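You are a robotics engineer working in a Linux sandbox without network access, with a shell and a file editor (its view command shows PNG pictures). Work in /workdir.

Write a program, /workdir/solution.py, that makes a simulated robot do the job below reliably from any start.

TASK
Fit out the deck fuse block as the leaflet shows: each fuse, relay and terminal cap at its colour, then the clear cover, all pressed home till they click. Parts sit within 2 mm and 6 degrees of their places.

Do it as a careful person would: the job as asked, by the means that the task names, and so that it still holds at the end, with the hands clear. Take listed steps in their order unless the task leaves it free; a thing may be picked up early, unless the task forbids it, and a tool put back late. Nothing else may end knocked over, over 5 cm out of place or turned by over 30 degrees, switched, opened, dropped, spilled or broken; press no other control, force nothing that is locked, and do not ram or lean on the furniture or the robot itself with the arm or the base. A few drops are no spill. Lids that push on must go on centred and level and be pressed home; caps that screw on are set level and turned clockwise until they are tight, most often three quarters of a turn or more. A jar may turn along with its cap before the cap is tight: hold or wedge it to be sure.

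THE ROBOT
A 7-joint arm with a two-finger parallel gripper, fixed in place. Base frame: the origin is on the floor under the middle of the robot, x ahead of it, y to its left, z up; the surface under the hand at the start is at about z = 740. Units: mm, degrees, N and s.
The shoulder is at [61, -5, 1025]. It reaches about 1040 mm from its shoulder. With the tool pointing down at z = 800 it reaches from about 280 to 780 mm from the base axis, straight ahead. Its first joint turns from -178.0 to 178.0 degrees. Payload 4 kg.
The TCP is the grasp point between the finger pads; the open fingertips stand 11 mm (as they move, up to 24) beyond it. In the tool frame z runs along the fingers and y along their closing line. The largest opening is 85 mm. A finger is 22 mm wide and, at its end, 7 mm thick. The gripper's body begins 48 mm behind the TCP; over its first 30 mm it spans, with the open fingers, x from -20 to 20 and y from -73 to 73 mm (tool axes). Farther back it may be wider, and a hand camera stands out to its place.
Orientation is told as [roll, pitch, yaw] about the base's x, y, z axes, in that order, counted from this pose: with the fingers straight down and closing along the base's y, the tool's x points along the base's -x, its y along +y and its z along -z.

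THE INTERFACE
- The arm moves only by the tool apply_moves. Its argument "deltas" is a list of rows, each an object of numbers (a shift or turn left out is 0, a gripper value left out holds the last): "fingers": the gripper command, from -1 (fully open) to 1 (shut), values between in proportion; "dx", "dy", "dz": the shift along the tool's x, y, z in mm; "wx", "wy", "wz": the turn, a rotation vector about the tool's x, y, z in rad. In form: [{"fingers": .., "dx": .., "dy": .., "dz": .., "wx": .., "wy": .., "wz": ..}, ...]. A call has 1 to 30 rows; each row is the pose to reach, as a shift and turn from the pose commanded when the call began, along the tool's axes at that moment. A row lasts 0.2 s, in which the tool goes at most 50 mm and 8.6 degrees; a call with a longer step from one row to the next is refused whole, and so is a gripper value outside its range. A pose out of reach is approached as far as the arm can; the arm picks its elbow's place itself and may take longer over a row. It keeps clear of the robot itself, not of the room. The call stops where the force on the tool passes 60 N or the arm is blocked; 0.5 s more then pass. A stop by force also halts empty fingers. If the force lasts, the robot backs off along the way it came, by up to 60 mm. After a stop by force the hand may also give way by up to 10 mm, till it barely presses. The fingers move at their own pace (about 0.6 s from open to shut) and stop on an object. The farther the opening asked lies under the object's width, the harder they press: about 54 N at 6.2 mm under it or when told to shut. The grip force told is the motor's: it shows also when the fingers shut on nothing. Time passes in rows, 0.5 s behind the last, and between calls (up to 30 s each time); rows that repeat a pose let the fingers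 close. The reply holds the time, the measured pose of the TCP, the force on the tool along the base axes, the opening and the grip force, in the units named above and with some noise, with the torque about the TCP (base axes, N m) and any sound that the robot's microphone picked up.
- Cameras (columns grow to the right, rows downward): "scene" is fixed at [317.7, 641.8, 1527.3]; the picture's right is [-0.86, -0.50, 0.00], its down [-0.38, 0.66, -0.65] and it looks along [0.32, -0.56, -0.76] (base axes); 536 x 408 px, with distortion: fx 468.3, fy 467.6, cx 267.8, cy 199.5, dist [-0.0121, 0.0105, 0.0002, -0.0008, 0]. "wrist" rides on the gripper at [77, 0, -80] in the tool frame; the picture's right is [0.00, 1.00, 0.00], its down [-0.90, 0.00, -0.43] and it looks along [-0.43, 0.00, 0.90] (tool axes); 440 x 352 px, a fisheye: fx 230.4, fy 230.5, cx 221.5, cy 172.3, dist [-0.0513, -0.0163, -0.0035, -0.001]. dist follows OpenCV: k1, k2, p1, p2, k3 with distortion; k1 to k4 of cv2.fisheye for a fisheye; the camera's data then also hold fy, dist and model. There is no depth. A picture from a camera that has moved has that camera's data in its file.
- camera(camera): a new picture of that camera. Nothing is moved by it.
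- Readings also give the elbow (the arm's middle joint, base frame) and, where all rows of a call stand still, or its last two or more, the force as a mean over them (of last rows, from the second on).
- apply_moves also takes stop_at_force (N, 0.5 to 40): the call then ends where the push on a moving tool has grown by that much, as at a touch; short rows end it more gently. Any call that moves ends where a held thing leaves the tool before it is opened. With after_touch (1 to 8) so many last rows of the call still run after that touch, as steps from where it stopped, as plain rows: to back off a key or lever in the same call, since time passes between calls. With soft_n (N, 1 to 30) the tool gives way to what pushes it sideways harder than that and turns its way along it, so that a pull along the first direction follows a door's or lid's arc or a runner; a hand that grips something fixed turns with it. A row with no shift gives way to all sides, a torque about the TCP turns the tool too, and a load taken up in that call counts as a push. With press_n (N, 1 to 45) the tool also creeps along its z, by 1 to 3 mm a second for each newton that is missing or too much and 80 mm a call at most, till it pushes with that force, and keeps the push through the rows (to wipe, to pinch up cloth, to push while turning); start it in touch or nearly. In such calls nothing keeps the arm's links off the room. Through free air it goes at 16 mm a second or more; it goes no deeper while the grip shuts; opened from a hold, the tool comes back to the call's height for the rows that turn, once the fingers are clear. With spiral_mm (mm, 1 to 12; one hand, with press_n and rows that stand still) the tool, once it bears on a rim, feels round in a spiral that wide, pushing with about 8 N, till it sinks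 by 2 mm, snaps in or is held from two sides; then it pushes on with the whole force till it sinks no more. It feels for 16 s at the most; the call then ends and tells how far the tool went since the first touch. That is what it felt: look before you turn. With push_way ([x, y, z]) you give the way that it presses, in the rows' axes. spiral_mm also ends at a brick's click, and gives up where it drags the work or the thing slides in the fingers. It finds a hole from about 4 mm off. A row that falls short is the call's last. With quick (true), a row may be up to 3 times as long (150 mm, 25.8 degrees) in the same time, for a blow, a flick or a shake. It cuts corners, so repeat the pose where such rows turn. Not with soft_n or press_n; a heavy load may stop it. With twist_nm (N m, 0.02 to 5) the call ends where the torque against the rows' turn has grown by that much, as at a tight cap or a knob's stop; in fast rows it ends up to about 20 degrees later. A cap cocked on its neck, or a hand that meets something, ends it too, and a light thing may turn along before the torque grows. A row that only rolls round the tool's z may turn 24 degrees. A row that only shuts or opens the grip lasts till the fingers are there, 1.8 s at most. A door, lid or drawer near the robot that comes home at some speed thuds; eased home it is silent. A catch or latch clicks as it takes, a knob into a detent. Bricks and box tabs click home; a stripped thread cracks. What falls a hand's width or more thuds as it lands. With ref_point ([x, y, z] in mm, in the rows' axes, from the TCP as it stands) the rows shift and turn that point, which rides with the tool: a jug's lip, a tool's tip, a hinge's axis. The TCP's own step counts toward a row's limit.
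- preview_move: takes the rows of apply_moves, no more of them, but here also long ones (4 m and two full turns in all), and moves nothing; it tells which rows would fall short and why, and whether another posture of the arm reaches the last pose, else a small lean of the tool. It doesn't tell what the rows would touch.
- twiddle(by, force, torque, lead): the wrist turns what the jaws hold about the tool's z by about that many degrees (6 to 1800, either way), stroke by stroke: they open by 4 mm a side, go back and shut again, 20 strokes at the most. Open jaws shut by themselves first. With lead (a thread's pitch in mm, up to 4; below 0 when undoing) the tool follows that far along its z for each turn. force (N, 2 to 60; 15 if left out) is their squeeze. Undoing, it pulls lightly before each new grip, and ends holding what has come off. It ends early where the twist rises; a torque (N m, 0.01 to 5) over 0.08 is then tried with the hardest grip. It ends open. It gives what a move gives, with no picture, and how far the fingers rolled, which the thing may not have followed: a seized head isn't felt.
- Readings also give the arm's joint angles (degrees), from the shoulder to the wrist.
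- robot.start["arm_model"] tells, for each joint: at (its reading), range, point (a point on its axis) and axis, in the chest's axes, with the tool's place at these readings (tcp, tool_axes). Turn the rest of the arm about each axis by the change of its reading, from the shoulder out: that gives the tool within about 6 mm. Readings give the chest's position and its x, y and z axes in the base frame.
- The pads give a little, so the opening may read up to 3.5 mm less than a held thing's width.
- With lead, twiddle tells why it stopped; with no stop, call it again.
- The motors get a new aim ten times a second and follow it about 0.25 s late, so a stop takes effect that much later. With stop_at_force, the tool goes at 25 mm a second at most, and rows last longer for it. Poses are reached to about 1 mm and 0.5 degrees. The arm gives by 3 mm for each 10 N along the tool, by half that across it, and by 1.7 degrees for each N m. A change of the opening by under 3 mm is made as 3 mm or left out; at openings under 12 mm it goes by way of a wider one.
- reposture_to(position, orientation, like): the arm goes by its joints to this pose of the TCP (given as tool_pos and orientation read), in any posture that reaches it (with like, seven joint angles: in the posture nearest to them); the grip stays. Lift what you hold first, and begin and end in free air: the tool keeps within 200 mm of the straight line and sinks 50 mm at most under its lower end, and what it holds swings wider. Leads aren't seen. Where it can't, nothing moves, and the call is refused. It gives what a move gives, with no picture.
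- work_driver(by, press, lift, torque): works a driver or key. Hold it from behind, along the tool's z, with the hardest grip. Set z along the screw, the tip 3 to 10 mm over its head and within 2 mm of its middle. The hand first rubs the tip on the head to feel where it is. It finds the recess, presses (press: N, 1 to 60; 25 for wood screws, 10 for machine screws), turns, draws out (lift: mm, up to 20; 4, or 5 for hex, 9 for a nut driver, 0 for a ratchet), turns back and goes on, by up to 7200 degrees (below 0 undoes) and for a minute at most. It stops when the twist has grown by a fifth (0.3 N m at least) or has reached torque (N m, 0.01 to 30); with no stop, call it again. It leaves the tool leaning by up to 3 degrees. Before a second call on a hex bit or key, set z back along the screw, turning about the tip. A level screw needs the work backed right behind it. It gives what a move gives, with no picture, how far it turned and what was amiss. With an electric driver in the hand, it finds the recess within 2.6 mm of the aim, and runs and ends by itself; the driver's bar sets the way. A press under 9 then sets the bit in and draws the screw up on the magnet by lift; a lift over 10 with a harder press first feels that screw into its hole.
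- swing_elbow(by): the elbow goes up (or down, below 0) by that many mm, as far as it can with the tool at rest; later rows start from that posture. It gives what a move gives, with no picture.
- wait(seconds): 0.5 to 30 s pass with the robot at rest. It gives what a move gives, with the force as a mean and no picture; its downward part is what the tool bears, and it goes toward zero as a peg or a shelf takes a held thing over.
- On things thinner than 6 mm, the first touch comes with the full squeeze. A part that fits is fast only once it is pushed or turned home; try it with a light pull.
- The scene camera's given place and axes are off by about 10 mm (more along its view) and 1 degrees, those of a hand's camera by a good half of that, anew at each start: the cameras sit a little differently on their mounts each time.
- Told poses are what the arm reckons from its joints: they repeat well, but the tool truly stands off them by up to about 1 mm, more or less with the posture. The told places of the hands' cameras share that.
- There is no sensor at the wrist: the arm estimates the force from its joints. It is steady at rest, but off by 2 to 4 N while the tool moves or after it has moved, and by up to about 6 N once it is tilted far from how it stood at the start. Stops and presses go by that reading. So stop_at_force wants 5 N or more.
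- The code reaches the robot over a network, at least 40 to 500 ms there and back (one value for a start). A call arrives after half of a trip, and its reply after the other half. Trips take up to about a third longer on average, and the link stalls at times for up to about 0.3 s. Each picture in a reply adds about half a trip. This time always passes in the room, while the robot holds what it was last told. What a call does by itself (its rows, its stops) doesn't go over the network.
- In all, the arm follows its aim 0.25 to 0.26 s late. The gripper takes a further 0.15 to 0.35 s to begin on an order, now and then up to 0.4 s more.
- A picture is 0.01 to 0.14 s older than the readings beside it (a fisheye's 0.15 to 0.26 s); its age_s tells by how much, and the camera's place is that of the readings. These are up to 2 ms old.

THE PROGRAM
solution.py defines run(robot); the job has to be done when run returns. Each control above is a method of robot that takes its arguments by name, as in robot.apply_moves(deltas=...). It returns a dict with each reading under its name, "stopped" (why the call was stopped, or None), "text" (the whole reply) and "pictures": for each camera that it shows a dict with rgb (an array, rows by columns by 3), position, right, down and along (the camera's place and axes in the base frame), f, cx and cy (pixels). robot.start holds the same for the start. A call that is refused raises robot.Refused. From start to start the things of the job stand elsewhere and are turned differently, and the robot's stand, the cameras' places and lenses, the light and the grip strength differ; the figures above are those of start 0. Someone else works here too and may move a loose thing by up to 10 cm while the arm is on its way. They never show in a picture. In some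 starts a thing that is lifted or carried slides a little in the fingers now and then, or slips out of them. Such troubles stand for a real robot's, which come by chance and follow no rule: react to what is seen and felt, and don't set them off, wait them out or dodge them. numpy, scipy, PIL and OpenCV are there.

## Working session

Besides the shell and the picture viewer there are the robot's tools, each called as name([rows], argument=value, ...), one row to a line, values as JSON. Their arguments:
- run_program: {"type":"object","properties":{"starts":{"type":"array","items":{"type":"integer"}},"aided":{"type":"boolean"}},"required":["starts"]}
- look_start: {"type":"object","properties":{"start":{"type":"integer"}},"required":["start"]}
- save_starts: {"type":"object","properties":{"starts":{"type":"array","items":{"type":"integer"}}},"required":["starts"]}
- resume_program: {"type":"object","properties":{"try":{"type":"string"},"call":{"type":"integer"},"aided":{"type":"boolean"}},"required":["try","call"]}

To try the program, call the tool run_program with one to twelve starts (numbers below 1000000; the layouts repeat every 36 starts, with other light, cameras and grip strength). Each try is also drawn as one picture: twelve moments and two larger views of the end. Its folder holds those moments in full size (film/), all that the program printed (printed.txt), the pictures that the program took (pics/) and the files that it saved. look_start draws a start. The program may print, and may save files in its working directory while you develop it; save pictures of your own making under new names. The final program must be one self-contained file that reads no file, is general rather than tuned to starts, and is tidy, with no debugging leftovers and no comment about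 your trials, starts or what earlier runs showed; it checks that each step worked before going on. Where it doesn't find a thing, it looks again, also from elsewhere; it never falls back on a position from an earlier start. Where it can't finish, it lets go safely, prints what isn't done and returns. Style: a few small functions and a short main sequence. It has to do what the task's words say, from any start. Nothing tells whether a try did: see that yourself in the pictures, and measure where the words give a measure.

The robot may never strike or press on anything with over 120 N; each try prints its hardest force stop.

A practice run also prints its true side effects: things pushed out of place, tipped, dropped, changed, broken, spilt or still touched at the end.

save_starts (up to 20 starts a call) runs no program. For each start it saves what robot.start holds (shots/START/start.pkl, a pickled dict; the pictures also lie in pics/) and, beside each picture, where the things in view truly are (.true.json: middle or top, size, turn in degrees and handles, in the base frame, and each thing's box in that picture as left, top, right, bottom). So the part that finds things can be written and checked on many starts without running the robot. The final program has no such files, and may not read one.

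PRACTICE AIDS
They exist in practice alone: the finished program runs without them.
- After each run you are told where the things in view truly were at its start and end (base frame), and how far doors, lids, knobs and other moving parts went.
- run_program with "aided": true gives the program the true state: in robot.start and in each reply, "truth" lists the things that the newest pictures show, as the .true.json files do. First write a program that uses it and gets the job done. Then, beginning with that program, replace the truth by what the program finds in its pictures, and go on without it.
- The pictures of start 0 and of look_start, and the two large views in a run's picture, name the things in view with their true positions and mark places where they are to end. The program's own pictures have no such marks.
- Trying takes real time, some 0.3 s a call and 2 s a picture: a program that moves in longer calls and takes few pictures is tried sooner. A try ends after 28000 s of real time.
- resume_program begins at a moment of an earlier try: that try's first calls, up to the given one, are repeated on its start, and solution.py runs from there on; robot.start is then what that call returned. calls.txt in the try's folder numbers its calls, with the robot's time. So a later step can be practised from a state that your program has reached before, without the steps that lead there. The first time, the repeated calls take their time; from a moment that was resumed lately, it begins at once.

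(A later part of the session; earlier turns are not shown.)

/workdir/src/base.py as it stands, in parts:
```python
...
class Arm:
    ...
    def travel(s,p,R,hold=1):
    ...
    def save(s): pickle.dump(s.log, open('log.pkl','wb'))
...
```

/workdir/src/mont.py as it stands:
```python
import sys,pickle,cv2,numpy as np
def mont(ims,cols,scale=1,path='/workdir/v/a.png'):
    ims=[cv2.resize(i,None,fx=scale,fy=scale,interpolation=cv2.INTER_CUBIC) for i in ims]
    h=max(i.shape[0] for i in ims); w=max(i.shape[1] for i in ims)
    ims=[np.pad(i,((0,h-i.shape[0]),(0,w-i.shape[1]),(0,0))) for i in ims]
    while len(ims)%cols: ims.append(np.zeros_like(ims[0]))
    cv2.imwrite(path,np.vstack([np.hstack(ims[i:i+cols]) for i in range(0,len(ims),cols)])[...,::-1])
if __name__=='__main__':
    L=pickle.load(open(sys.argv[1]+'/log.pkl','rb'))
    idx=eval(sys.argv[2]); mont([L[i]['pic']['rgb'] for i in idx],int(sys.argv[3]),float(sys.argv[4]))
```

```bash
cd /workdir; ls runs; cat runs/*6_start0/printed.txt | cut -c1-200
```

```text
002_start1
004_start0
005_start0
006_start0
006_start3
time_s: 8.6
tool_pos: [500.1, -0.3, 999.4]
orientation: [0.2, -0.1, 179.8]
ft_force: [0.9, -0.3, 1.2]
ft_torque: [-0.09, 0.15, 0.04]
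grip_width: 85.1
grasp_force: 0.0
joint angles: [-0.7, 20.4, -0.9, 90.1, 0.6, 69.6, -0.6]
elbow: [206.7, -6.9, 1419.0]
chest position: [-0.0, -0.0, 1024.7]
chest axes: [[1.0, 0.0, 0.0], [0.0, 1.0, 0.0], [0.0, 0.0, 1.0]] 6.950301885604858
[640.  30. 900.] [-0.2  0.2 -0.2] [ 2.6 43.6 -0.4 69.   0.3 67.4 -3.2] [-0.4  0.  -0.4  0.2  0.3 -0.2 -0.2] 11.1 2.0
[640.  80. 830.] [-0.5 -0.1 -0.3] [ 7.6 48.7 -0.3 72.6  0.3 58.6 -8.1] [-0.3 -0.1 -0.3  0.2  0.3 -0.3 -0.2] 13.0 1.57
[640. -30. 830.] [-0.3 -0.5 -0.1] [-3.6 48.1 -0.7 73.8  0.5 58.   2.6] [-0.6 -0.1 -0.7  0.2  0.5 -0.2 -0.4] 15.1 1.27
[680.  30. 830.] [-0.2  0.2 -0.3] [ 12.1  54.1  21.4  63.1 -19.1  65.9 -81.2] [  9.3   0.8  21.4   0.7 -19.1   1.6  11.6] 18.8 3.24
[680. -70. 830.] [-0.1 -0.2 -0.1] [  2.7  54.6  21.1  62.  -18.7  66.5 -72.4] [  9.1   0.8  21.1   0.6 -18.7   1.7  11.2] 21.1 1.81
[680.  20. 850.] [-0.5  0.4  0.7] [ 21.6  55.4  29.5  60.6  -9.7  69.  -90.1] [ 12.4   1.6  29.5   1.  -25.5  -0.8  15. ] 23.4 2.12
[690.   0. 840.] [-0.1 -0.2  0. ] [  14.3   56.7   34.7   60.   -30.1   71.3 -133. ] [ 14.3   2.7  34.7   1.1 -30.1   4.2  17. ] 26.6 2.96
[680.  50. 830.] [0.3 0.2 0.1] [ -4.   55.2 -19.5  61.7  17.6  65.6  75.1] [ -8.6   1.7 -19.5  -0.3  17.6   1.1 -10.3] 33.9 6.37
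[680. -30. 830.] [-0.4 -0.3 -0.1] [-11.6  55.  -19.8  62.2  17.8  65.4  82.2] [ -8.8   1.7 -19.8  -0.2  17.8   1.1 -10.6] 35.9 1.97
[680.  20. 850.] [-0.1  0.6  0.7] [-17.3  56.1 -27.9  60.6   8.7  67.   87.4] [-11.8   3.1 -27.9  -0.6  24.8  -1.1 -14.5] 37.8 1.58
[690.   0. 840.] [0.3 0.6 0. ] [-13.2  58.4 -32.9  57.7  29.   71.2 134.2] [-13.2   4.4 -32.9  -1.2  29.    4.1 -15.8] 41.0 3.27
[660.  30. 850.] [-0.2  0.3  0. ] [  1.7  69.2  -3.7  27.    2.5 103.7  -3.3] [-0.7 -0.1 -3.7  0.5  3.4 -0.4 -0.8] 46.3 4.58
[630.  30. 850.] [-0.7  0.6  0.2] [  2.   35.7  -2.4 100.2   6.8  24.2  -9.3] [-1.7 -0.1 -2.4  0.2  3.7 -0.1 -3. ] 49.3 2.88
[570. 300. 900.] [-0.9  0.6  0.4] [ 29.1  45.   -2.7  66.    2.   68.9 -31.7] [-1.4 -0.1 -2.7  0.2  2.  -0.2 -1.2] 52.4 3.01
[540. 260. 820.] [ 0.  -0.1 -0.1] [ 26.7  45.   -2.7  83.    2.3  51.9 -30.1] [-1.7  0.  -2.7  0.2  2.3 -0.3 -1.7] 54.5 1.51
[560. 380. 820.] [-0.3  0.1 -0.1] [ 36.4  55.   -1.7  60.9   1.5  64.  -38. ] [-0.8 -0.  -1.7  0.2  1.5 -0.3 -0.8] 56.8 1.6
[600. 260. 820.] [-0.2 -0.2  0.5] [  34.9   51.8   19.2   69.8  -17.4   61.1 -104. ] [  9.2   0.6  19.2   0.7 -17.4   1.4  11.7] 60.5 3.06
[600. 400. 820.] [-0.8 -0.1  0.2] [  43.    62.3   19.8   46.   -18.3   73.9 -118.1] [  6.5   0.3  19.8   0.9 -18.3   1.    8.4] 63.0 1.59
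[600. 240. 820.] [ 0.4 -0.3 -0.2] [ 13.6  52.2 -20.7  70.9  18.8  60.   53.7] [-10.4   2.  -20.7  -0.5  18.8   1.6 -12.3] 68.9 5.12
[600. 360. 820.] [-0.3  0.7  0. ] [ 26.2  59.9 -19.6  53.2  18.   69.4  47.1] [ -7.5   1.8 -19.6  -0.6  18.    1.3  -9.2] 71.1 1.37
[700. 380. 830.] [-0.2  0.1  0.2] [ 37.7  59.5   6.4  52.4   7.2  51.9 -39. ] [ 2.3 -0.2  6.4  0.4 -7.2 -0.8  3.6] 75.1 2.84
[680. 340. 825.] [-0.2  0.  -0.3] [ 25.7  70.7 -15.2  26.1  14.3  84.1  57.8] [ -3.    1.  -15.2  -0.7  14.3   0.7  -3.5] 79.0 3.15
[740. 250. 830.] [-0.1 -0.1  0.2] [ 25.1  55.3   3.6  61.8   7.   44.7 -27.7] [ 1.6 -0.1  3.6  0.1 -4.1 -0.3  2.5] 82.9 2.93
[710. 260. 825.] [-0.3  0.3 -0.6] [  25.6   68.1   16.6   31.2  -15.4   82.1 -107.1] [  3.8   0.3  16.6  -0.  -15.4   1.1   4.7] 86.8 2.13
[ 670. -230.  900.] [-0.5  0.  -0.3] [-20.7  54.6   0.   46.3   0.2  79.2  20.6] [-0.  -0.   0.   0.1  0.2 -0.  -0.1] 91.0 3.17
[ 680. -230.  850.] [-0.3 -0.3  0. ] [-20.4  58.5   0.1  47.1   0.1  74.4  20.3] [-0.   0.   0.1 -0.2  0.1  0.1 -0.1] 92.9 1.54
[ 715. -230.  850.] [ 0.   0.5 -0.1] [-15.7  65.5  15.8  32.3 -14.6  83.4 -65.7] [  3.6   0.1  15.8   0.2 -14.6   0.8   5. ] 96.6 2.89
[ 715. -230.  850.] [-0.4 -0.2 -0.2] [-22.2  65.6 -11.   32.5  10.   82.2 106.5] [ -2.9   0.2 -11.    0.4  10.   -0.4  -2.8] 102.5 4.86
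[510. -67. 810.] [-0.5  0.   0.7] [ -3.2  36.9   8.1 103.6  -7.5  39.9  15.4] [ 5.3 -0.1  8.1  0.5 -7.5  0.   6.9] 106.2 2.65
[510. -67. 810.] [0.  0.4 0.4] [-1.4 52.6 10.1 74.9 -4.2 77.8 11.2] [ 5.2  0.  10.1  0.3 -7.   0.1  5.8] 108.4 1.51
[ 510. -211.  810.] [-0.3 -0.7  0. ] [-20.8  40.9   7.2  94.6  -6.8  44.9  31.1] [ 4.3 -0.   7.2  0.3 -6.8  0.1  6. ] 110.8 1.87
[500.  50. 900.] [-0.6  0.2 -0.3] [ 11.7  27.    7.7 100.3  -4.3  52.9  -2.3] [ 5.2 -0.2  7.7  0.4 -4.3 -0.   4.2] 113.7 2.34
[500.  50. 900.] [-0.2 -0.8 -0.3] [-12.9  38.9  12.7 100.1 -50.5  74.2 -36.8] [ 8.1  0.3 12.7  0.3 -5.5  5.3  4.9] 118.1 3.26
[500.  50. 900.] [-0.3  0.4 -0.3] [  54.8   47.9   40.1   91.2   14.1   67.5 -118.3] [ 23.4   5.1  40.1   0.9 -24.  -10.2  22. ] 123.1 3.96
```

```bash
cd /workdir; python3 - <<'EOF'
import sys; sys.path.insert(0,'src')
from mont import *
for r in ('006_start0','006_start3'):
    L=pickle.load(open(f'runs/{r}/log.pkl','rb'))
    seen={}
    for l in L:
        for t in l['truth']:
            if not any(k in t['name'] for k in ('maxi','relay','cap')): seen[t['name']]={k:v for k,v in t.items() if k!='box'}
    for v in seen.values(): print(v)
    print(len(L), {k:v for k,v in L[3]['pic'].items() if k!='rgb'})
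for s in range(0,36,4):
    st=pickle.load(open(f'shots/{s}/start.pkl','rb')); m=st['arm_model']; P=np.array(m['point']); w=st['pictures']['wrist']
    print(s,P[0],st['chest position'],np.linalg.norm(P[3]-P[1]).round(1),np.linalg.norm(P[5]-P[3]).round(1),np.linalg.norm(m['tcp']-P[5]).round(1),(w['position']-st['tool_pos']).round(1),w['f'],w['cx'],w['dist'])
L=pickle.load(open(f'runs/006_start0/log.pkl','rb'))
mont([L[i]['pic']['rgb'] for i in (21,22,23,24,26,27,29,30,31)],3,1.25)
mont([L[i]['pic']['rgb'][0:270,130:480] for i in (-5,-3,-1)],3,1.6,'v/b.png')
EOF
```

```text
{'name': 'clear fuse cover', 'centre': [715.0, -232.0, 780.0], 'size': [139.0, 98.0, 62.0], 'yaw': 96.0, 'tilt': 0, 'foot_top_z': [749.0, 811.0]}
{'name': 'fuse kit board', 'centre': [645.0, 45.0, 751.0], 'size': [840.0, 330.0, 22.0], 'yaw': -90.0, 'tilt': 0, 'foot_top_z': [740.0, 762.0]}
38 {'position': array([716.5, -30.2, 909.8]), 'right': array([-0.003, -1.   , -0.001]), 'down': array([-0.904 ,  0.0023,  0.4277]), 'along': array([-0.4277,  0.0022, -0.904 ]), 'f': 230.4, 'cx': 221.5, 'cy': 172.3, 'fy': 230.5, 'dist': array([-0.0513, -0.0163, -0.0035, -0.001 ]), 'model': 'fisheye', 'age_s': 0.212}
{'name': 'clear fuse cover', 'centre': [635.0, -515.0, 780.0], 'size': [139.0, 98.0, 62.0], 'yaw': -90.0, 'tilt': 0, 'foot_top_z': [749.0, 811.0]}
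{'name': 'deck fuse block', 'centre': [625.0, -255.0, 773.0], 'size': [280.0, 170.0, 48.0], 'yaw': -90.0, 'tilt': 0, 'foot_top_z': [749.0, 797.0]}
{'name': 'fuse kit board', 'centre': [595.0, -255.0, 751.0], 'size': [840.0, 330.0, 22.0], 'yaw': -90.0, 'tilt': 0, 'foot_top_z': [740.0, 762.0]}
{'name': 'white washing basket', 'centre': [580.0, 298.0, 770.0], 'size': [290.0, 216.0, 60.0], 'yaw': 0.0, 'tilt': 0, 'foot_top_z': [740.0, 800.0]}
{'name': 'fuse block leaflet', 'centre': [895.0, -252.0, 873.0], 'size': [420.0, 193.0, 265.0], 'yaw': -86.0, 'tilt': 0, 'foot_top_z': [740.0, 1005.0]}
33 {'position': array([ 666.8, -330.3,  909.4]), 'right': array([-1.e-04, -1.e+00, -0.e+00]), 'down': array([-9.031e-01,  1.000e-04,  4.295e-01]), 'along': array([-4.295e-01,  1.000e-04, -9.031e-01]), 'f': 230.4, 'cx': 221.5, 'cy': 172.3, 'fy': 230.5, 'dist': array([-0.0513, -0.0163, -0.0035, -0.001 ]), 'model': 'fisheye', 'age_s': 0.178}
0 [  60.     0.  -128.4] [-0.0, -0.0, 1024.7] 420.8 314.5 309.5 [-77.   -0.1  79.4] 230.4 221.5 [-0.0513 -0.0163 -0.0035 -0.001 ]
4 [  60.     0.  -128.4] [-0.1, 0.0, 1024.7] 420.8 314.4 309.5 [-77.2  -0.3  79.7] 230.4 221.5 [-0.0513 -0.0163 -0.0035 -0.001 ]
8 [  60.     0.  -128.4] [-0.0, 0.1, 1024.7] 420.8 314.4 309.5 [-77.2   0.3  79.6] 230.4 221.5 [-0.0513 -0.0163 -0.0035 -0.001 ]
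12 [  60.     0.  -128.4] [-0.0, 0.1, 1024.9] 420.8 314.4 309.5 [-77.2  -0.1  79.3] 230.4 221.5 [-0.0513 -0.0163 -0.0035 -0.001 ]
16 [  60.     0.  -128.4] [-0.0, 0.1, 1024.8] 420.8 314.3 309.5 [-77.   -0.1  79.4] 230.4 221.5 [-0.0513 -0.0163 -0.0035 -0.001 ]
20 [  60.     0.  -128.4] [0.0, -0.0, 1024.9] 420.7 314.5 309.5 [-77.    0.4  79.4] 230.4 221.5 [-0.0513 -0.0163 -0.0035 -0.001 ]
24 [  60.     0.  -128.4] [-0.1, -0.0, 1024.8] 420.8 314.5 309.5 [-77.   -0.1  79.9] 230.4 221.5 [-0.0513 -0.0163 -0.0035 -0.001 ]
28 [  60.     0.  -128.4] [-0.0, 0.1, 1024.9] 420.8 314.5 309.5 [-76.7  -0.4  79.9] 230.4 221.5 [-0.0513 -0.0163 -0.0035 -0.001 ]
32 [  60.     0.  -128.4] [-0.0, 0.1, 1024.8] 420.8 314.4 309.5 [-77.    0.   79.6] 230.4 221.5 [-0.0513 -0.0163 -0.0035 -0.001 ]
```

View /workdir/v/a.png

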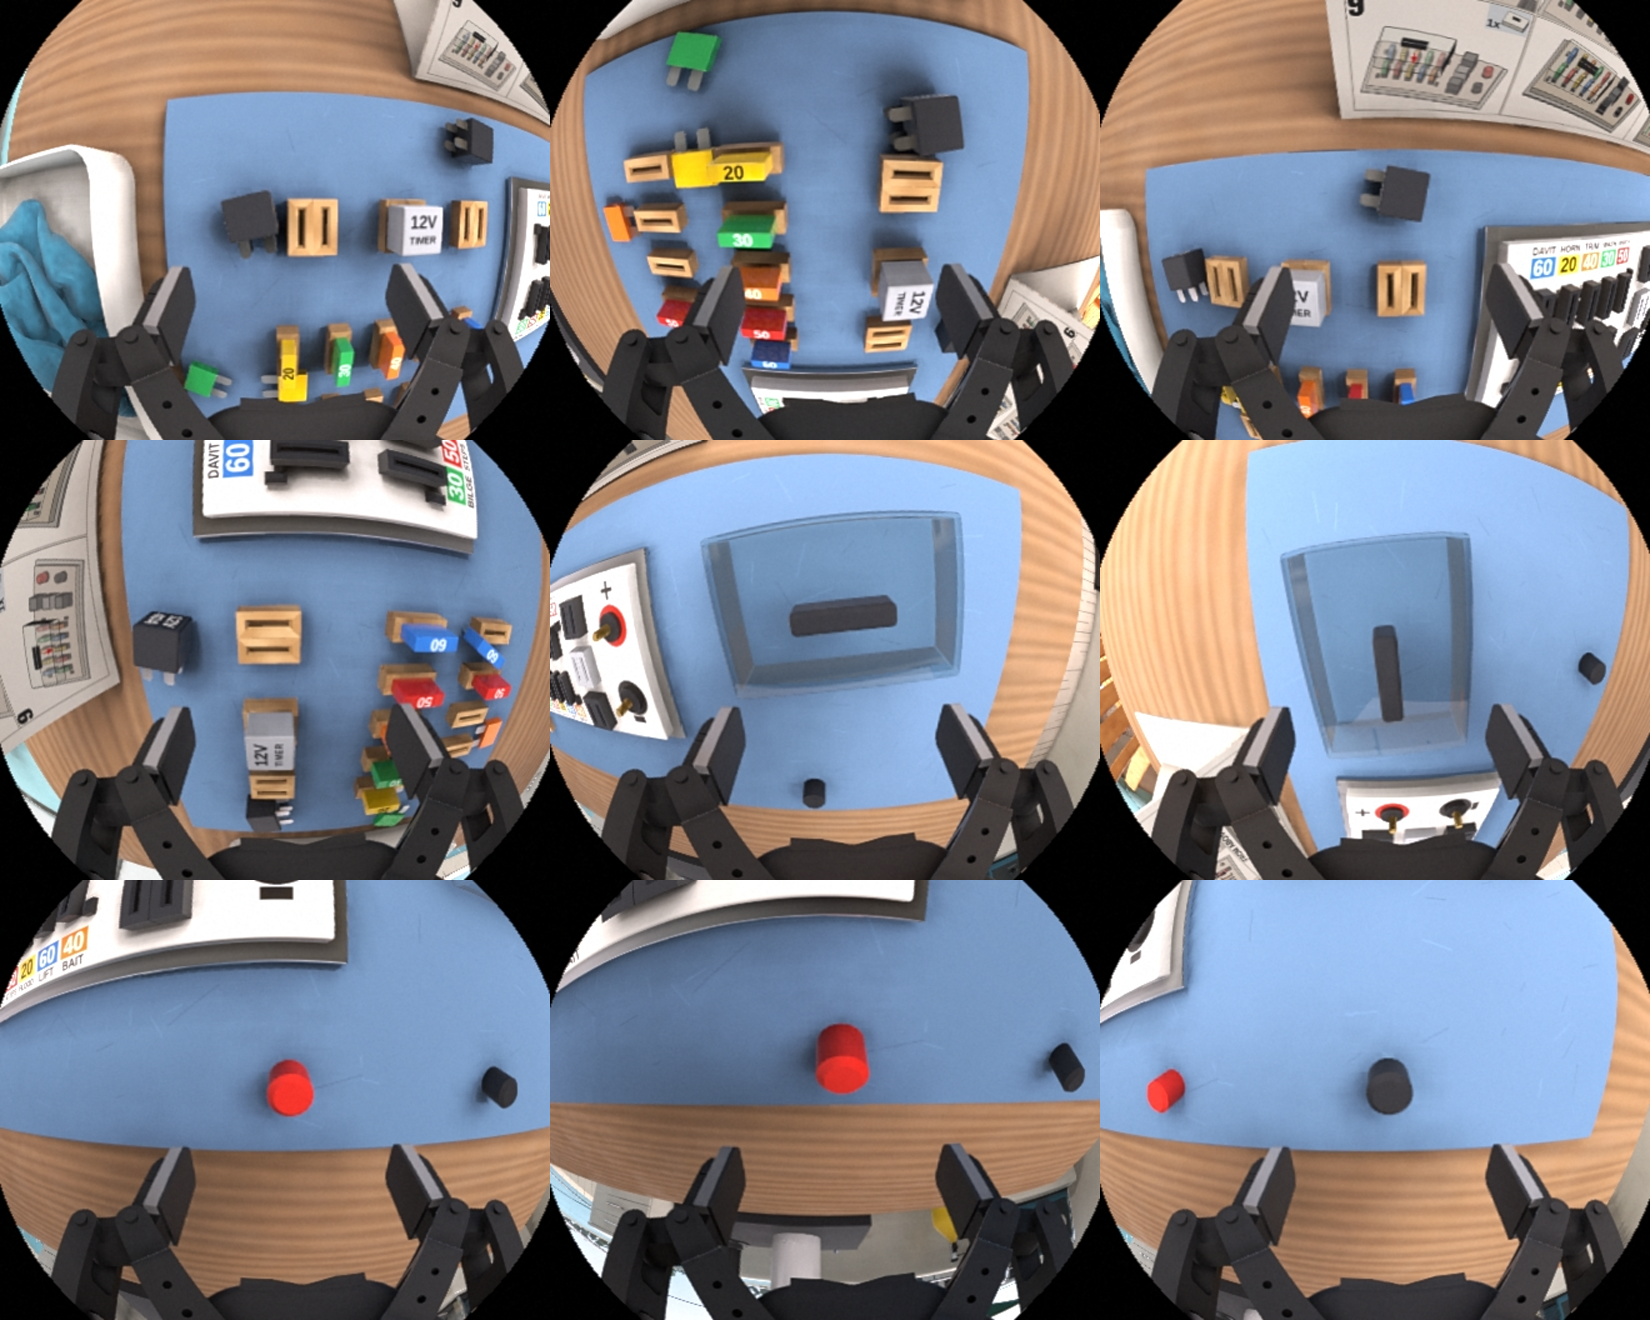

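View /workdir/v/b.png

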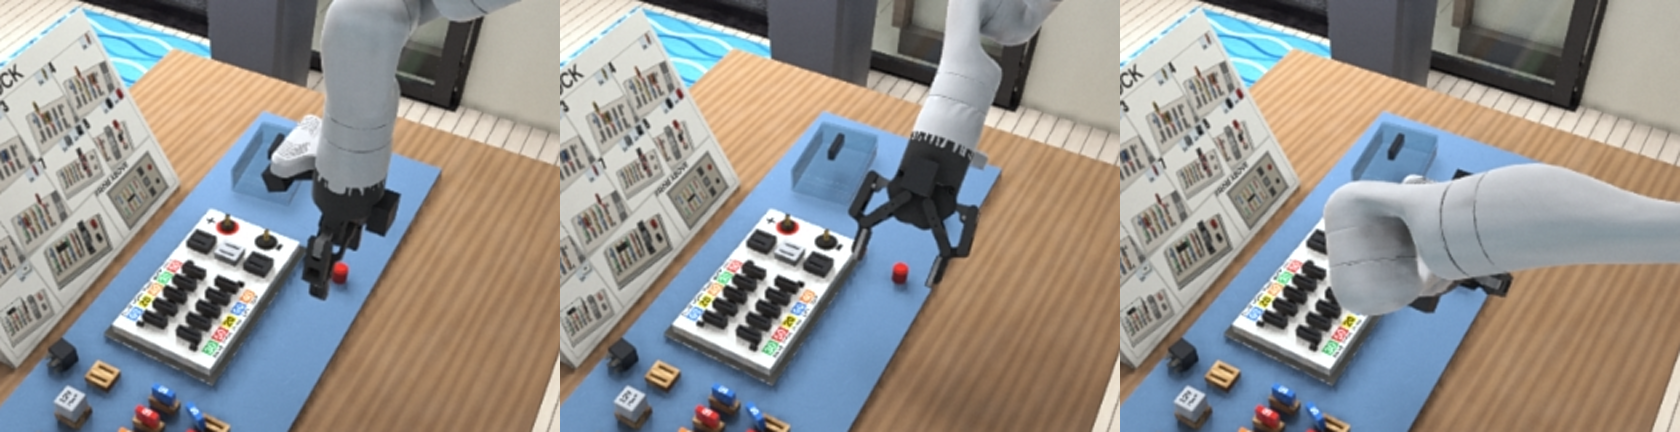

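```bash
cd /workdir; cat > src/dv.py <<'EOF'
import numpy as np, cv2, pickle
from scipy.spatial.transform import Rotation as Rot
from mont import mont
np.set_printoptions(precision=2,suppress=True,linewidth=160)
def cam_pose(pic,he=None):
    C=np.array([pic['right'],pic['down'],pic['along']]).T; u,_,vt=np.linalg.svd(C); C=u@vt; c=np.array(pic['position'],float)
    if he is not None: c=c+C@he[:3]; C=C@Rot.from_rotvec(he[3:6]).as_matrix()
    return c,C
def proj(pic,P,he=None):
    c,C=cam_pose(pic,he); X=(np.asarray(P,float)-c)@C; r=np.hypot(X[...,0],X[...,1])+1e-9; k=pic['dist']
    if pic['model']=='fisheye':
        t=np.arctan2(r,X[...,2]); t2=t*t; s=t*(1+t2*(k[0]+t2*(k[1]+t2*(k[2]+t2*k[3]))))/r
    else:
        r2=(r/X[...,2])**2; s=(1+k[0]*r2+k[1]*r2*r2)/X[...,2]
    return np.stack([pic['f']*s*X[...,0]+pic['cx'],pic['fy']*s*X[...,1]+pic['cy']],-1)
def ortho(pic,x0,x1,y0,y1,z,s,he=None):
    # rows: x from x1 down to x0 ; columns: y from y1 down to y0
    X,Y=np.meshgrid(np.arange(x1,x0,-1/s),np.arange(y1,y0,-1/s),indexing='ij')
    uv=proj(pic,np.stack([X,Y,X*0+z],-1),he).astype(np.float32)
    return cv2.remap(pic['rgb'],uv[...,0],uv[...,1],cv2.INTER_CUBIC)
def load(r): return pickle.load(open(f'/workdir/runs/{r}/log.pkl','rb'))
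EOF
python3 - <<'EOF'
import sys; sys.path.insert(0,'src')
from dv import *
from scipy.optimize import least_squares
L=load('006_start0')
# feature based bundle adjustment on the block's top plane
def feats(l,he,z):
    return cv2.cvtColor(ortho(l['pic'],590,760,-100,190,z,3,he),cv2.COLOR_RGB2GRAY)
idx=[1,2,4,6,7,8,10,11,12,13]
# photometric: label strips
xs=np.r_[np.arange(603,627,0.7),np.arange(723,747,0.7)]; ys=np.arange(35,160,0.7)
G=np.stack(np.meshgrid(xs,ys,indexing='ij'),-1).reshape(-1,2)
def res(v,sig):
    he=np.r_[v[:3],v[3:6]/100]; S=[];W=[]
    for i in idx:
        im=B[i]; uv=proj(L[i]['pic'],np.c_[G,np.full(len(G),v[6])],he)
        from scipy.ndimage import map_coordinates as mc
        S.append(np.stack([mc(im[...,c],[uv[:,1],uv[:,0]],order=1) for c in range(2)],-1))
        W.append((mc(im[...,2],[uv[:,1],uv[:,0]],order=1)))
    S=np.array(S);W=np.clip(np.array(W),0,1)[...,None]
    m=(S*W).sum(0)/(W.sum(0)+1e-3)
    return ((S-m)*W).ravel()
v=np.r_[np.zeros(6),770]
for sig in (4,2.5,1.5,0.8):
    B={}
    for i in idx:
        a=L[i]['pic']['rgb'].astype(np.float32); s=a.sum(2)+1
        ok=cv2.GaussianBlur(cv2.erode((a.max(2)>110).astype(np.float32),np.ones((1,1))),(0,0),3)
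        B[i]=np.dstack([cv2.GaussianBlur((a[...,0]-a[...,2])/s,(0,0),sig),cv2.GaussianBlur((a[...,1]*2-a[...,0]-a[...,2])/s,(0,0),sig),(ok-0.6)/0.3])
    r=least_squares(res,v,args=(sig,),diff_step=None,x_scale=1,jac='2-point',loss='soft_l1',f_scale=0.05,max_nfev=25); v=r.x; print(v,r.cost)
he=np.r_[v[:3],v[3:6]/100]; np.save('he0.npy',he)
ims=[ortho(L[i]['pic'],580,770,-105,195,v[6],4,he) for i in (1,)]
im=ims[0].copy()
for y in range(-100,200,10):
    c=int((195-y)*4); cv2.line(im,(c,0),(c,12),(255,0,0),1); 
    if y%20==5 or y%20==0: cv2.putText(im,str(y),(c-10,25),0,0.4,(255,0,0))
for x in range(580,770,10):
    c=int((770-x)*4); cv2.line(im,(0,c),(12,c),(255,0,0),1); cv2.putText(im,str(x),(14,c+4),0,0.4,(255,0,0))
mont([im],1,1.3)
EOF
```

```text
[ -6.21   2.35  -1.09   0.75   0.05   0.59 772.53] 55.76031853020192
[ -6.1    2.82  -1.57   0.98  -0.01   0.57 772.73] 64.69709315419199
[ -6.06   3.    -1.76   1.07  -0.03   0.53 772.77] 75.28857397973539
[ -6.05   3.08  -1.9    1.1   -0.04   0.49 772.8 ] 87.16551678448917
```

View /workdir/v/a.png

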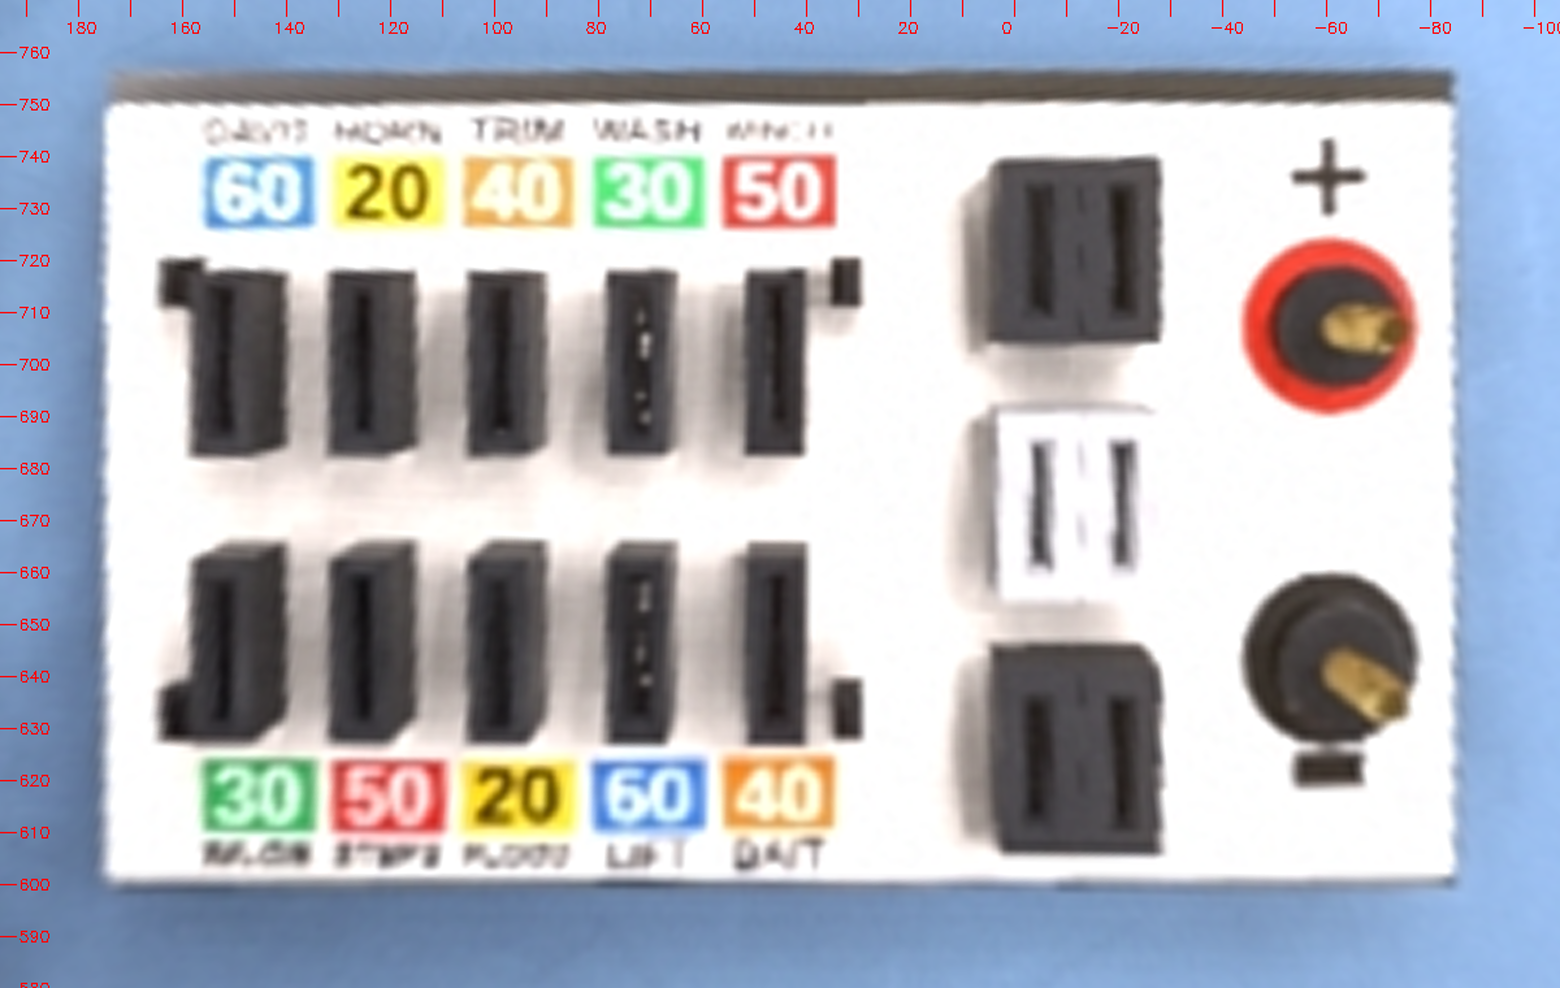

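```bash
cd /workdir
cat > src/geo.py <<'EOF'
import itertools

import cv2
import numpy as np
from scipy.spatial.transform import Rotation

# ---------------------------------------------------------------- poses and boxes

X, Y, Z = np.eye(3)
SIGNS = np.array(list(itertools.product((-1, 1), repeat=3)), float)


def unit(v):
    return v / (np.linalg.norm(v, axis=-1, keepdims=True) + 1e-12)


def shift(*xyz):
    pose = np.eye(4)
    pose[:3, 3] = np.hstack(xyz)
    return pose


def turn(axis, degrees):
    pose = np.eye(4)
    pose[:3, :3] = Rotation.from_rotvec(np.radians(degrees) * np.asarray(axis, float)).as_matrix()
    return pose


def inv(pose):
    return np.linalg.inv(pose)


def apply(pose, points):
    return points @ np.swapaxes(pose[..., :3, :3], -1, -2) + pose[..., None, :3, 3]


def nudged(pose, step):
    """The pose shifted by step[:3] and turned about its own origin by the rotation vector step[3:]."""
    pose = pose.copy()
    pose[..., :3, :3] = Rotation.from_rotvec(step[..., 3:]).as_matrix() @ pose[..., :3, :3]
    pose[..., :3, 3] += step[..., :3]
    return pose


def box(x, y, z0, wide_x, wide_y, z1):
    return [x, y, (z0 + z1) / 2, wide_x / 2, wide_y / 2, (z1 - z0) / 2]


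class Solid:
    """A union of boxes, each with a pose and half sizes."""

    def __init__(self, poses, halves):
        self.poses, self.halves = np.reshape(poses, (-1, 4, 4)), np.reshape(halves, (-1, 3))

    @staticmethod
    def of(*boxes):
        return Solid([shift(b[:3]) for b in boxes], [b[3:] for b in boxes])

    def __add__(self, other):
        return Solid(np.concatenate([self.poses, other.poses]), np.concatenate([self.halves, other.halves]))

    def __getitem__(self, which):
        return Solid(self.poses[which], self.halves[which])

    def at(self, pose):
        return Solid(pose @ self.poses, self.halves)

    def grown(self, by):
        return Solid(self.poses, np.maximum(self.halves + by, 0))

    def corners(self):
        return apply(self.poses, SIGNS * self.halves[:, None]).reshape(-1, 3)

    def hides(self, eye, points):
        """Which of the points lie in or behind a box, seen from the eye."""
        back = inv(self.poses)
        start = apply(back, eye[None])
        way = apply(back, points) - start + 1e-9
        a, b = (-self.halves[:, None] - start) / way, (self.halves[:, None] - start) / way
        enter, leave = np.minimum(a, b).max(2), np.maximum(a, b).min(2)
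        return ((enter < leave) & (enter < 1) & (leave > 0)).any(0)


def box_edges(solid, spacing, count=None):
    """Points along the boxes' edges; each with the edge's direction and the normals of its two faces."""
    rows = []
    for pose, half in zip(solid.poses, solid.halves):
        for k, a, b in itertools.product(range(3), (-1, 1), (-1, 1)):
            i, j = (k + 1) % 3, (k + 2) % 3
            n = count or int(round(2 * half[k] / spacing))
            axes = pose[:3, :3].T
            for t in (np.arange(n) + 0.5) / max(n, 1) * 1.8 - 0.9:
                point = pose[:3, 3] + t * half[k] * axes[k] + a * half[i] * axes[i] + b * half[j] * axes[j]
                rows.append([point, axes[k], a * axes[i], b * axes[j]])
    return np.array(rows)


def ring_edges(x, y, z, radius, face, count=24):
    rays = [turn(Z, a)[:3, 0] for a in np.arange(count) * 360 / count]
    return np.array([[np.array([x, y, z]) + radius * r, np.cross(Z, r), r, face * Z] for r in rays])


def moved_edges(edges, pose):
    """Edges (n, 4, 3) at one pose or at many."""
    out = np.einsum('...ij,nkj->...nki', pose[..., :3, :3], edges)
    out[..., 0, :] += pose[..., None, :3, 3]
    return out
EOF
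cat > src/t1.py <<'EOF'
from dv import *
from geo import *
def tip_z(w): return 11+np.sqrt(57.5**2-(w/2-5.7)**2)-44
def hand(w):
    t=tip_z(w); B=[]
    for s in (-1,1):
        B+=[box(0,s*(w/2+3.75),t-38,22,7.5,t), box(0,s*(w/2+17),t-58,28,32,t-33), box(0,s*(w/4+30),-85,40,w/2+30+0,t-42)]
    B+=[box(0,0,-150,76,90,-64)]
    return Solid.of(*B)
def tool(l):
    T=np.eye(4); T[:3,:3]=l['R']; T[:3,3]=l['p']; return T
def measure(l,he,E,occ,reach,sil_only=False):
    pic=l['pic']; c,C=cam_pose(pic,he); P=E[:,0]; e=unit(c-P)
    f1=(E[:,2]*e).sum(1); f2=(E[:,3]*e).sum(1)
    vis=(np.maximum(f1,f2)>0.12)
    if sil_only: vis&=np.minimum(f1,f2)<-0.02
    else: vis&=(np.minimum(f1,f2)<-0.02)|(np.minimum(f1,f2)>0.25)
    out=unit(E[:,2]+E[:,3])
    vis&=~occ.hides(c,P+out*0.3+e*0.3)&~hand(l['width']).grown(3).at(tool(l)).hides(c,P)
    uv=proj(pic,P,he); J=np.stack([(proj(pic,P+d*0.1,he)-uv)*10 for d in np.eye(3)],-1)
    t=unit(np.einsum('nij,nj->ni',J,E[:,1])); n=np.c_[-t[:,1],t[:,0]]; a=np.einsum('ni,nij->nj',n,J)
    sg=np.sign((a*out).sum(1))[:,None]; n=n*sg; a=a*sg
    vis&=(np.hypot(uv[:,0]-pic['cx'],uv[:,1]-pic['cy'])<205)&(uv[:,1]>4)&(uv[:,1]<347)
    s=np.arange(-reach-1,reach+1.01,0.25); q=(uv[:,None]+n[:,None]*s[None,:,None]).astype(np.float32)
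    im=cv2.remap(pic['rgb'].astype(np.float32),q[...,0],q[...,1],cv2.INTER_CUBIC)
    g=np.linalg.norm(im[:,4:]-im[:,:-4],axis=2); s=s[2:-2]
    pk=(g[:,1:-1]>=g[:,2:])&(g[:,1:-1]>=g[:,:-2])
    k=np.argmax(g[:,1:-1]*pk*np.exp(-0.5*(s[1:-1]/reach*1.3)**2),1)+1; i=np.arange(len(k))
    g0,g1,g2=g[i,k-1],g[i,k],g[i,k+1]; d=s[k]+0.25*np.clip(0.5*(g0-g2)/(g0-2*g1+g2-1e-6),-.5,.5)
    w=vis*pk[i,k-1]*np.clip((g1-6)/25,0,1)
    return a,d,w,uv
def overlay(l,he,E,occ,scale=3,crop=None):
    a,d,w,uv=measure(l,he,E,occ,2); im=cv2.resize(l['pic']['rgb'],None,fx=scale,fy=scale,interpolation=cv2.INTER_CUBIC)
    c,_=cam_pose(l['pic'],he); e=unit(c-E[:,0]); vis=(np.maximum((E[:,2]*e).sum(1),(E[:,3]*e).sum(1))>0)&~occ.hides(c,E[:,0]+unit(E[:,2]+E[:,3])*0.3+e*.3)
    for p in uv[vis]: cv2.circle(im,tuple(((p+0.5)*scale-0.5).round().astype(int)),1,(255,0,255),-1)
    if crop:
        m=((uv[vis].mean(0)+.5)*scale).astype(int); im=np.pad(im,((crop,crop),(crop,crop),(0,0)))[m[1]:m[1]+2*crop,m[0]:m[0]+2*crop]
    return im
def solve(build,th,views,he,free_he=False,sched=(4,3,2,1.5,1.5,1.2),sil=False,fixed=()):
    keys=[k for k in th if k not in fixed]
    for reach in sched:
        E,occ=build(th); D=np.stack([(build({**th,k:th[k]+0.01})[0][:,0]-E[:,0])/0.01 for k in keys],-1)
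        A=[];b=[];W=[]
        for l in views:
            a,d,w,uv=measure(l,he,E,occ,reach,sil); c,C=cam_pose(l['pic'],he)
            row=np.einsum('ni,nik->nk',a,D)
            if free_he: row=np.c_[row,-a@C,-np.cross(E[:,0]-c,a)@C/100]
            A.append(row);b.append(d);W.append(w)
        A=np.vstack(A);b=np.hstack(b);W=np.hstack(W);x=np.zeros(A.shape[1])
        for _ in range(5):
            w=W/(1+((b-A@x)/(reach/4))**2); H=(A.T*w)@A+np.eye(len(x))*0.3; x=np.linalg.solve(H,(A.T*w)@b)
        for k,v in zip(keys,x): th[k]+=v
        if free_he: he=he+np.r_[x[-6:-3],x[-3:]/100]
    sd=np.sqrt(np.diag(np.linalg.inv(H)))*0.4
    print(' '.join(f'{k}={th[k]:.2f}'+(f'(±{s:.1f})' if s>0.15 else '') for k,s in zip(keys,sd)),'| med res',np.median(np.abs(b[W>0.5])).round(2),'he',he[:3],np.degrees(he[3:]))
    return th,he
EOF
cat > src/t2.py <<'EOF'
from t1 import *
def build(t):
    z=t['z']; B=[box(0,0,749-773,t['bx'],t['by'],t['bz']),box(0,0,t['bz'],t['tx'],t['ty'],0)]
    E=[box_edges(Solid.of(*B),0,14)]
    S=[box(s*t['row'],t['f0']+t['pitch']*i,0,t['fl'],t['fw'],t['fh']) for s in (-1,1) for i in range(5)]
    S+=[box(s*t['rp'],t['ry'],0,t['rl'],t['rw'],t['rh']) for s in (-1,0,1)]
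    Pp=[box(s*t['px'],t['pc']+k*t['py'],0,t['pl'],t['pw'],t['ph']) for s in (-1,1) for k in (-1,1)]
    Lb=[box(s*t['lx'],t['f0']+t['pitch']*i,-0.01,t['ll'],t['lw'],0) for s in (-1,1) for i in range(5)]
    E+=[box_edges(Solid.of(*S),0,5),box_edges(Solid.of(*Pp),0,2)]
    e=box_edges(Solid.of(*Lb),0,4); E.append(e[(e[:,2,2]+e[:,3,2])>0.5])
    for s in (-1,1):
        E+=[ring_edges(s*t['sx'],t['sy'],0,t['sr'],1),ring_edges(s*t['sx'],t['sy'],t['wh'],t['wr'],1),ring_edges(s*t['sx'],t['sy'],t['sh'],t['str'],1,8)]
    T=shift(t['x'],t['y'],z)@turn(Z,t['yaw'])
    St=[box(s*t['sx'],t['sy'],0,5,5,t['sh']-1) for s in (-1,1)]+[box(s*t['sx'],t['sy'],0,15,15,t['wh']-.2) for s in (-1,1)]
    return moved_edges(np.vstack(E),T),Solid.of(*B,*S,*Pp,*St).at(T)
th=dict(x=675,y=45,z=773,yaw=0,bx=170,by=280,bz=-20,tx=150,ty=260,row=26,f0=0,pitch=25,fl=34,fw=11.5,fh=13,rp=46,ry=-55,rl=33,rw=31,rh=12,px=41,pc=50,py=61,pl=8,pw=4,ph=10,lx=58,ll=14,lw=22,sx=32,sy=-105,sr=17,wh=6,wr=11,sh=24,str=3)
for run,he,o in (('006_start0',np.load('../he0.npy'),(675,45)),):
    L=load(run); V=L[1:14]
    th,he=solve(build,th,V,he,True,sched=(3,3,2,2,1.5,1.5,1.2,1.2),fixed=('f0',))
    np.save('../he0.npy',he)
    E,occ=build(th); mont([overlay(L[i],he,E,occ,3)[100:900] for i in (2,11)],1,1)
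EOF
cd src; time python3 t2.py
```

```text
x=675.19 y=45.21 z=772.39 yaw=0.05 bx=168.01 by=280.18 bz=-18.13 tx=149.08 ty=259.44 row=25.98 pitch=25.02 fl=33.76 fw=11.07 fh=13.55 rp=46.03 ry=-54.92 rl=33.90 rw=29.41 rh=13.31 px=40.57 pc=49.98 py=63.05 pl=9.54 pw=5.71 ph=5.98 lx=58.04 ll=13.96 lw=21.77 sx=32.04 sy=-106.06 sr=16.96 wh=4.52 wr=11.85 sh=23.91 str=2.75 | med res 0.22 he [-5.94  2.83 -1.86] [ 0.59 -0.07  0.29]
real	0m7.122s
user	0m8.083s
sys	0m0.101s
```

View /workdir/v/a.png

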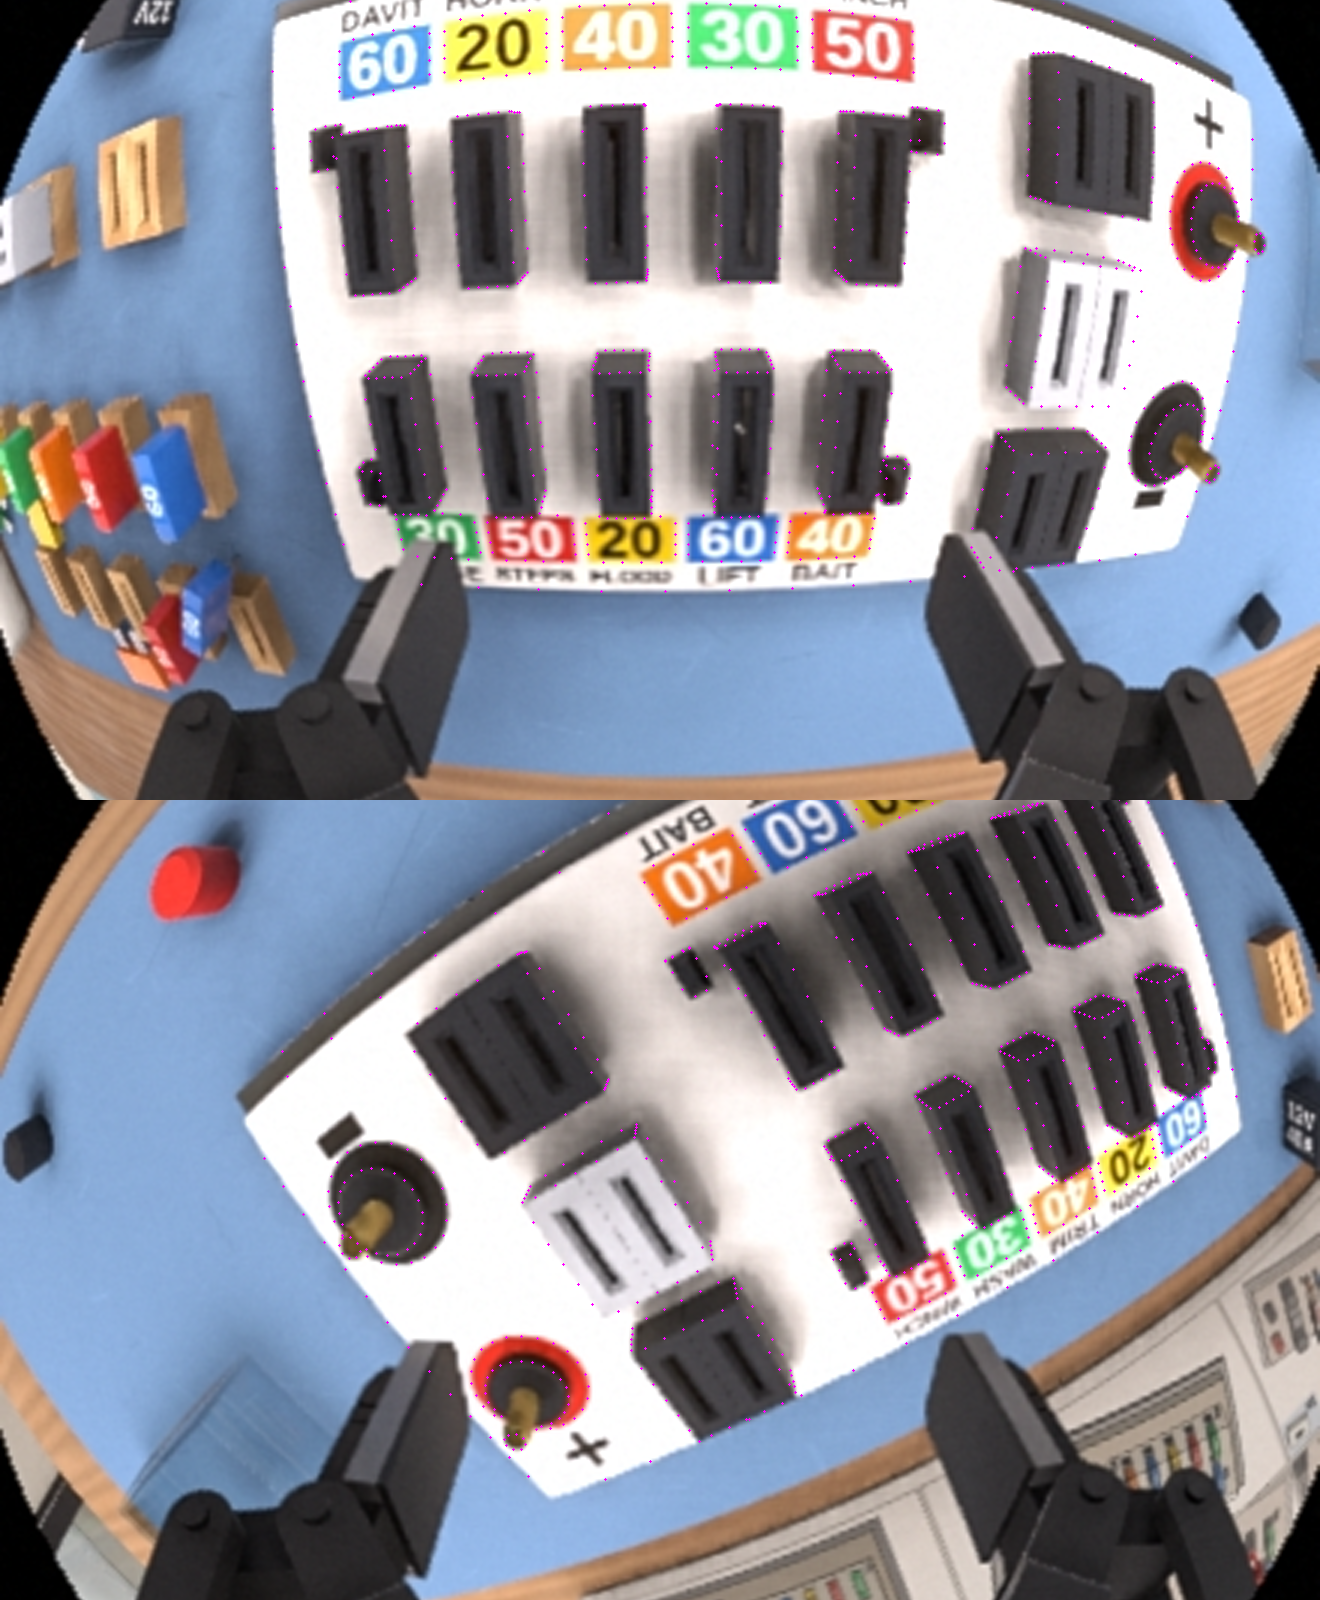

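```bash
cd /workdir; cat > src/t3.py <<'EOF'
from t1 import *
L=load('006_start0'); he=np.load('../he0.npy'); V=L[14:25]
def P6(t,n,base): return nudged(base,np.r_[[t[n+k] for k in 'xyz'],[t[n+k]/50 for k in 'abc']])
def fuse(t): return Solid.of(box(0,0,0,t['fw'],t['ft'],t['fh']),*[box(s*t['bx'],0,-t['bl'],t['bw'],t['bt'],0) for s in (-1,1)])
def relay(t): return Solid.of(box(0,0,0,t['rw'],t['rw'],t['rh']),*[box(s*t['px'],k*t['py'],-t['pl'],t['pw'],t['pt'],0) for s in (-1,1) for k in (-1,1)])
lie=lambda x,y,z,yaw,roll,c: shift(x,y,z)@turn(Z,yaw)@turn(Y,90)@turn(Z,roll)@shift(0,0,-c)
bases=dict(o=(fuse,lie(518,339,753.5,183,90,4.7)),g=(fuse,lie(595,442,753.5,85,90,4.7)),y=(fuse,lie(594,382,753.5,256,90,4.7)),
  u=(fuse,shift(560,272,762.5)),v=(fuse,shift(630,308,762.5)),w=(fuse,shift(630,344,762.5)),G=(relay,shift(720,303,762)),
  A=(relay,lie(722,401,763,-125+135,0,7)),B=(relay,lie(782,246,763,44-135,0,7)))
import sys
def build(t):
    S=[f(t).at(P6(t,n,b)) for n,(f,b) in bases.items()]
    H=Solid.of(*[box(t['h0']+70*j,t['hy']+36*i,749,t['hl'],t['hw'],t['hz']) for i in range(5) for j in range(2)],*[box(t['k0'],t['ky']+62*i,749,t['kl'],t['kw'],t['kz']) for i in range(3)])
    s=H
    for k in S: s=s+k
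    return box_edges(s,0,5),s
th=dict(fw=29,ft=9,fh=21.6,bx=8,bl=12.6,bw=7,bt=2,rw=28,rh=25,px=7,py=7.5,pl=11,pw=6,pt=2,h0=560,hy=236,hl=34,hw=13,hz=762,k0=720,ky=241,kl=34,kw=30,kz=762)
for n in bases: th.update({n+k:0. for k in 'xyzabc'})
E,occ=build(th)
if len(sys.argv)>1: th,he=solve(build,th,V,he,sched=(3,3,2,2,1.5,1.5,1.2))
E,occ=build(th)
def crop(i,p,r=110):
    im=overlay(L[i],he,E,occ,5); m=((proj(L[i]['pic'],np.array(p),he)+.5)*5).astype(int); r=r*2
    return np.pad(im,((r,r),(r,r),(0,0)))[m[1]:m[1]+2*r,m[0]:m[0]+2*r]
mont([crop(*a) for a in [(16,(518,339,753)),(22,(595,442,753)),(22,(722,401,763)),(21,(722,401,763)),(23,(782,246,763)),(24,(782,246,763)),(24,(720,241,763)),(16,(560,380,763))]],4,0.9)
EOF
cd src; python3 t3.py
```

```text
(no output)
```

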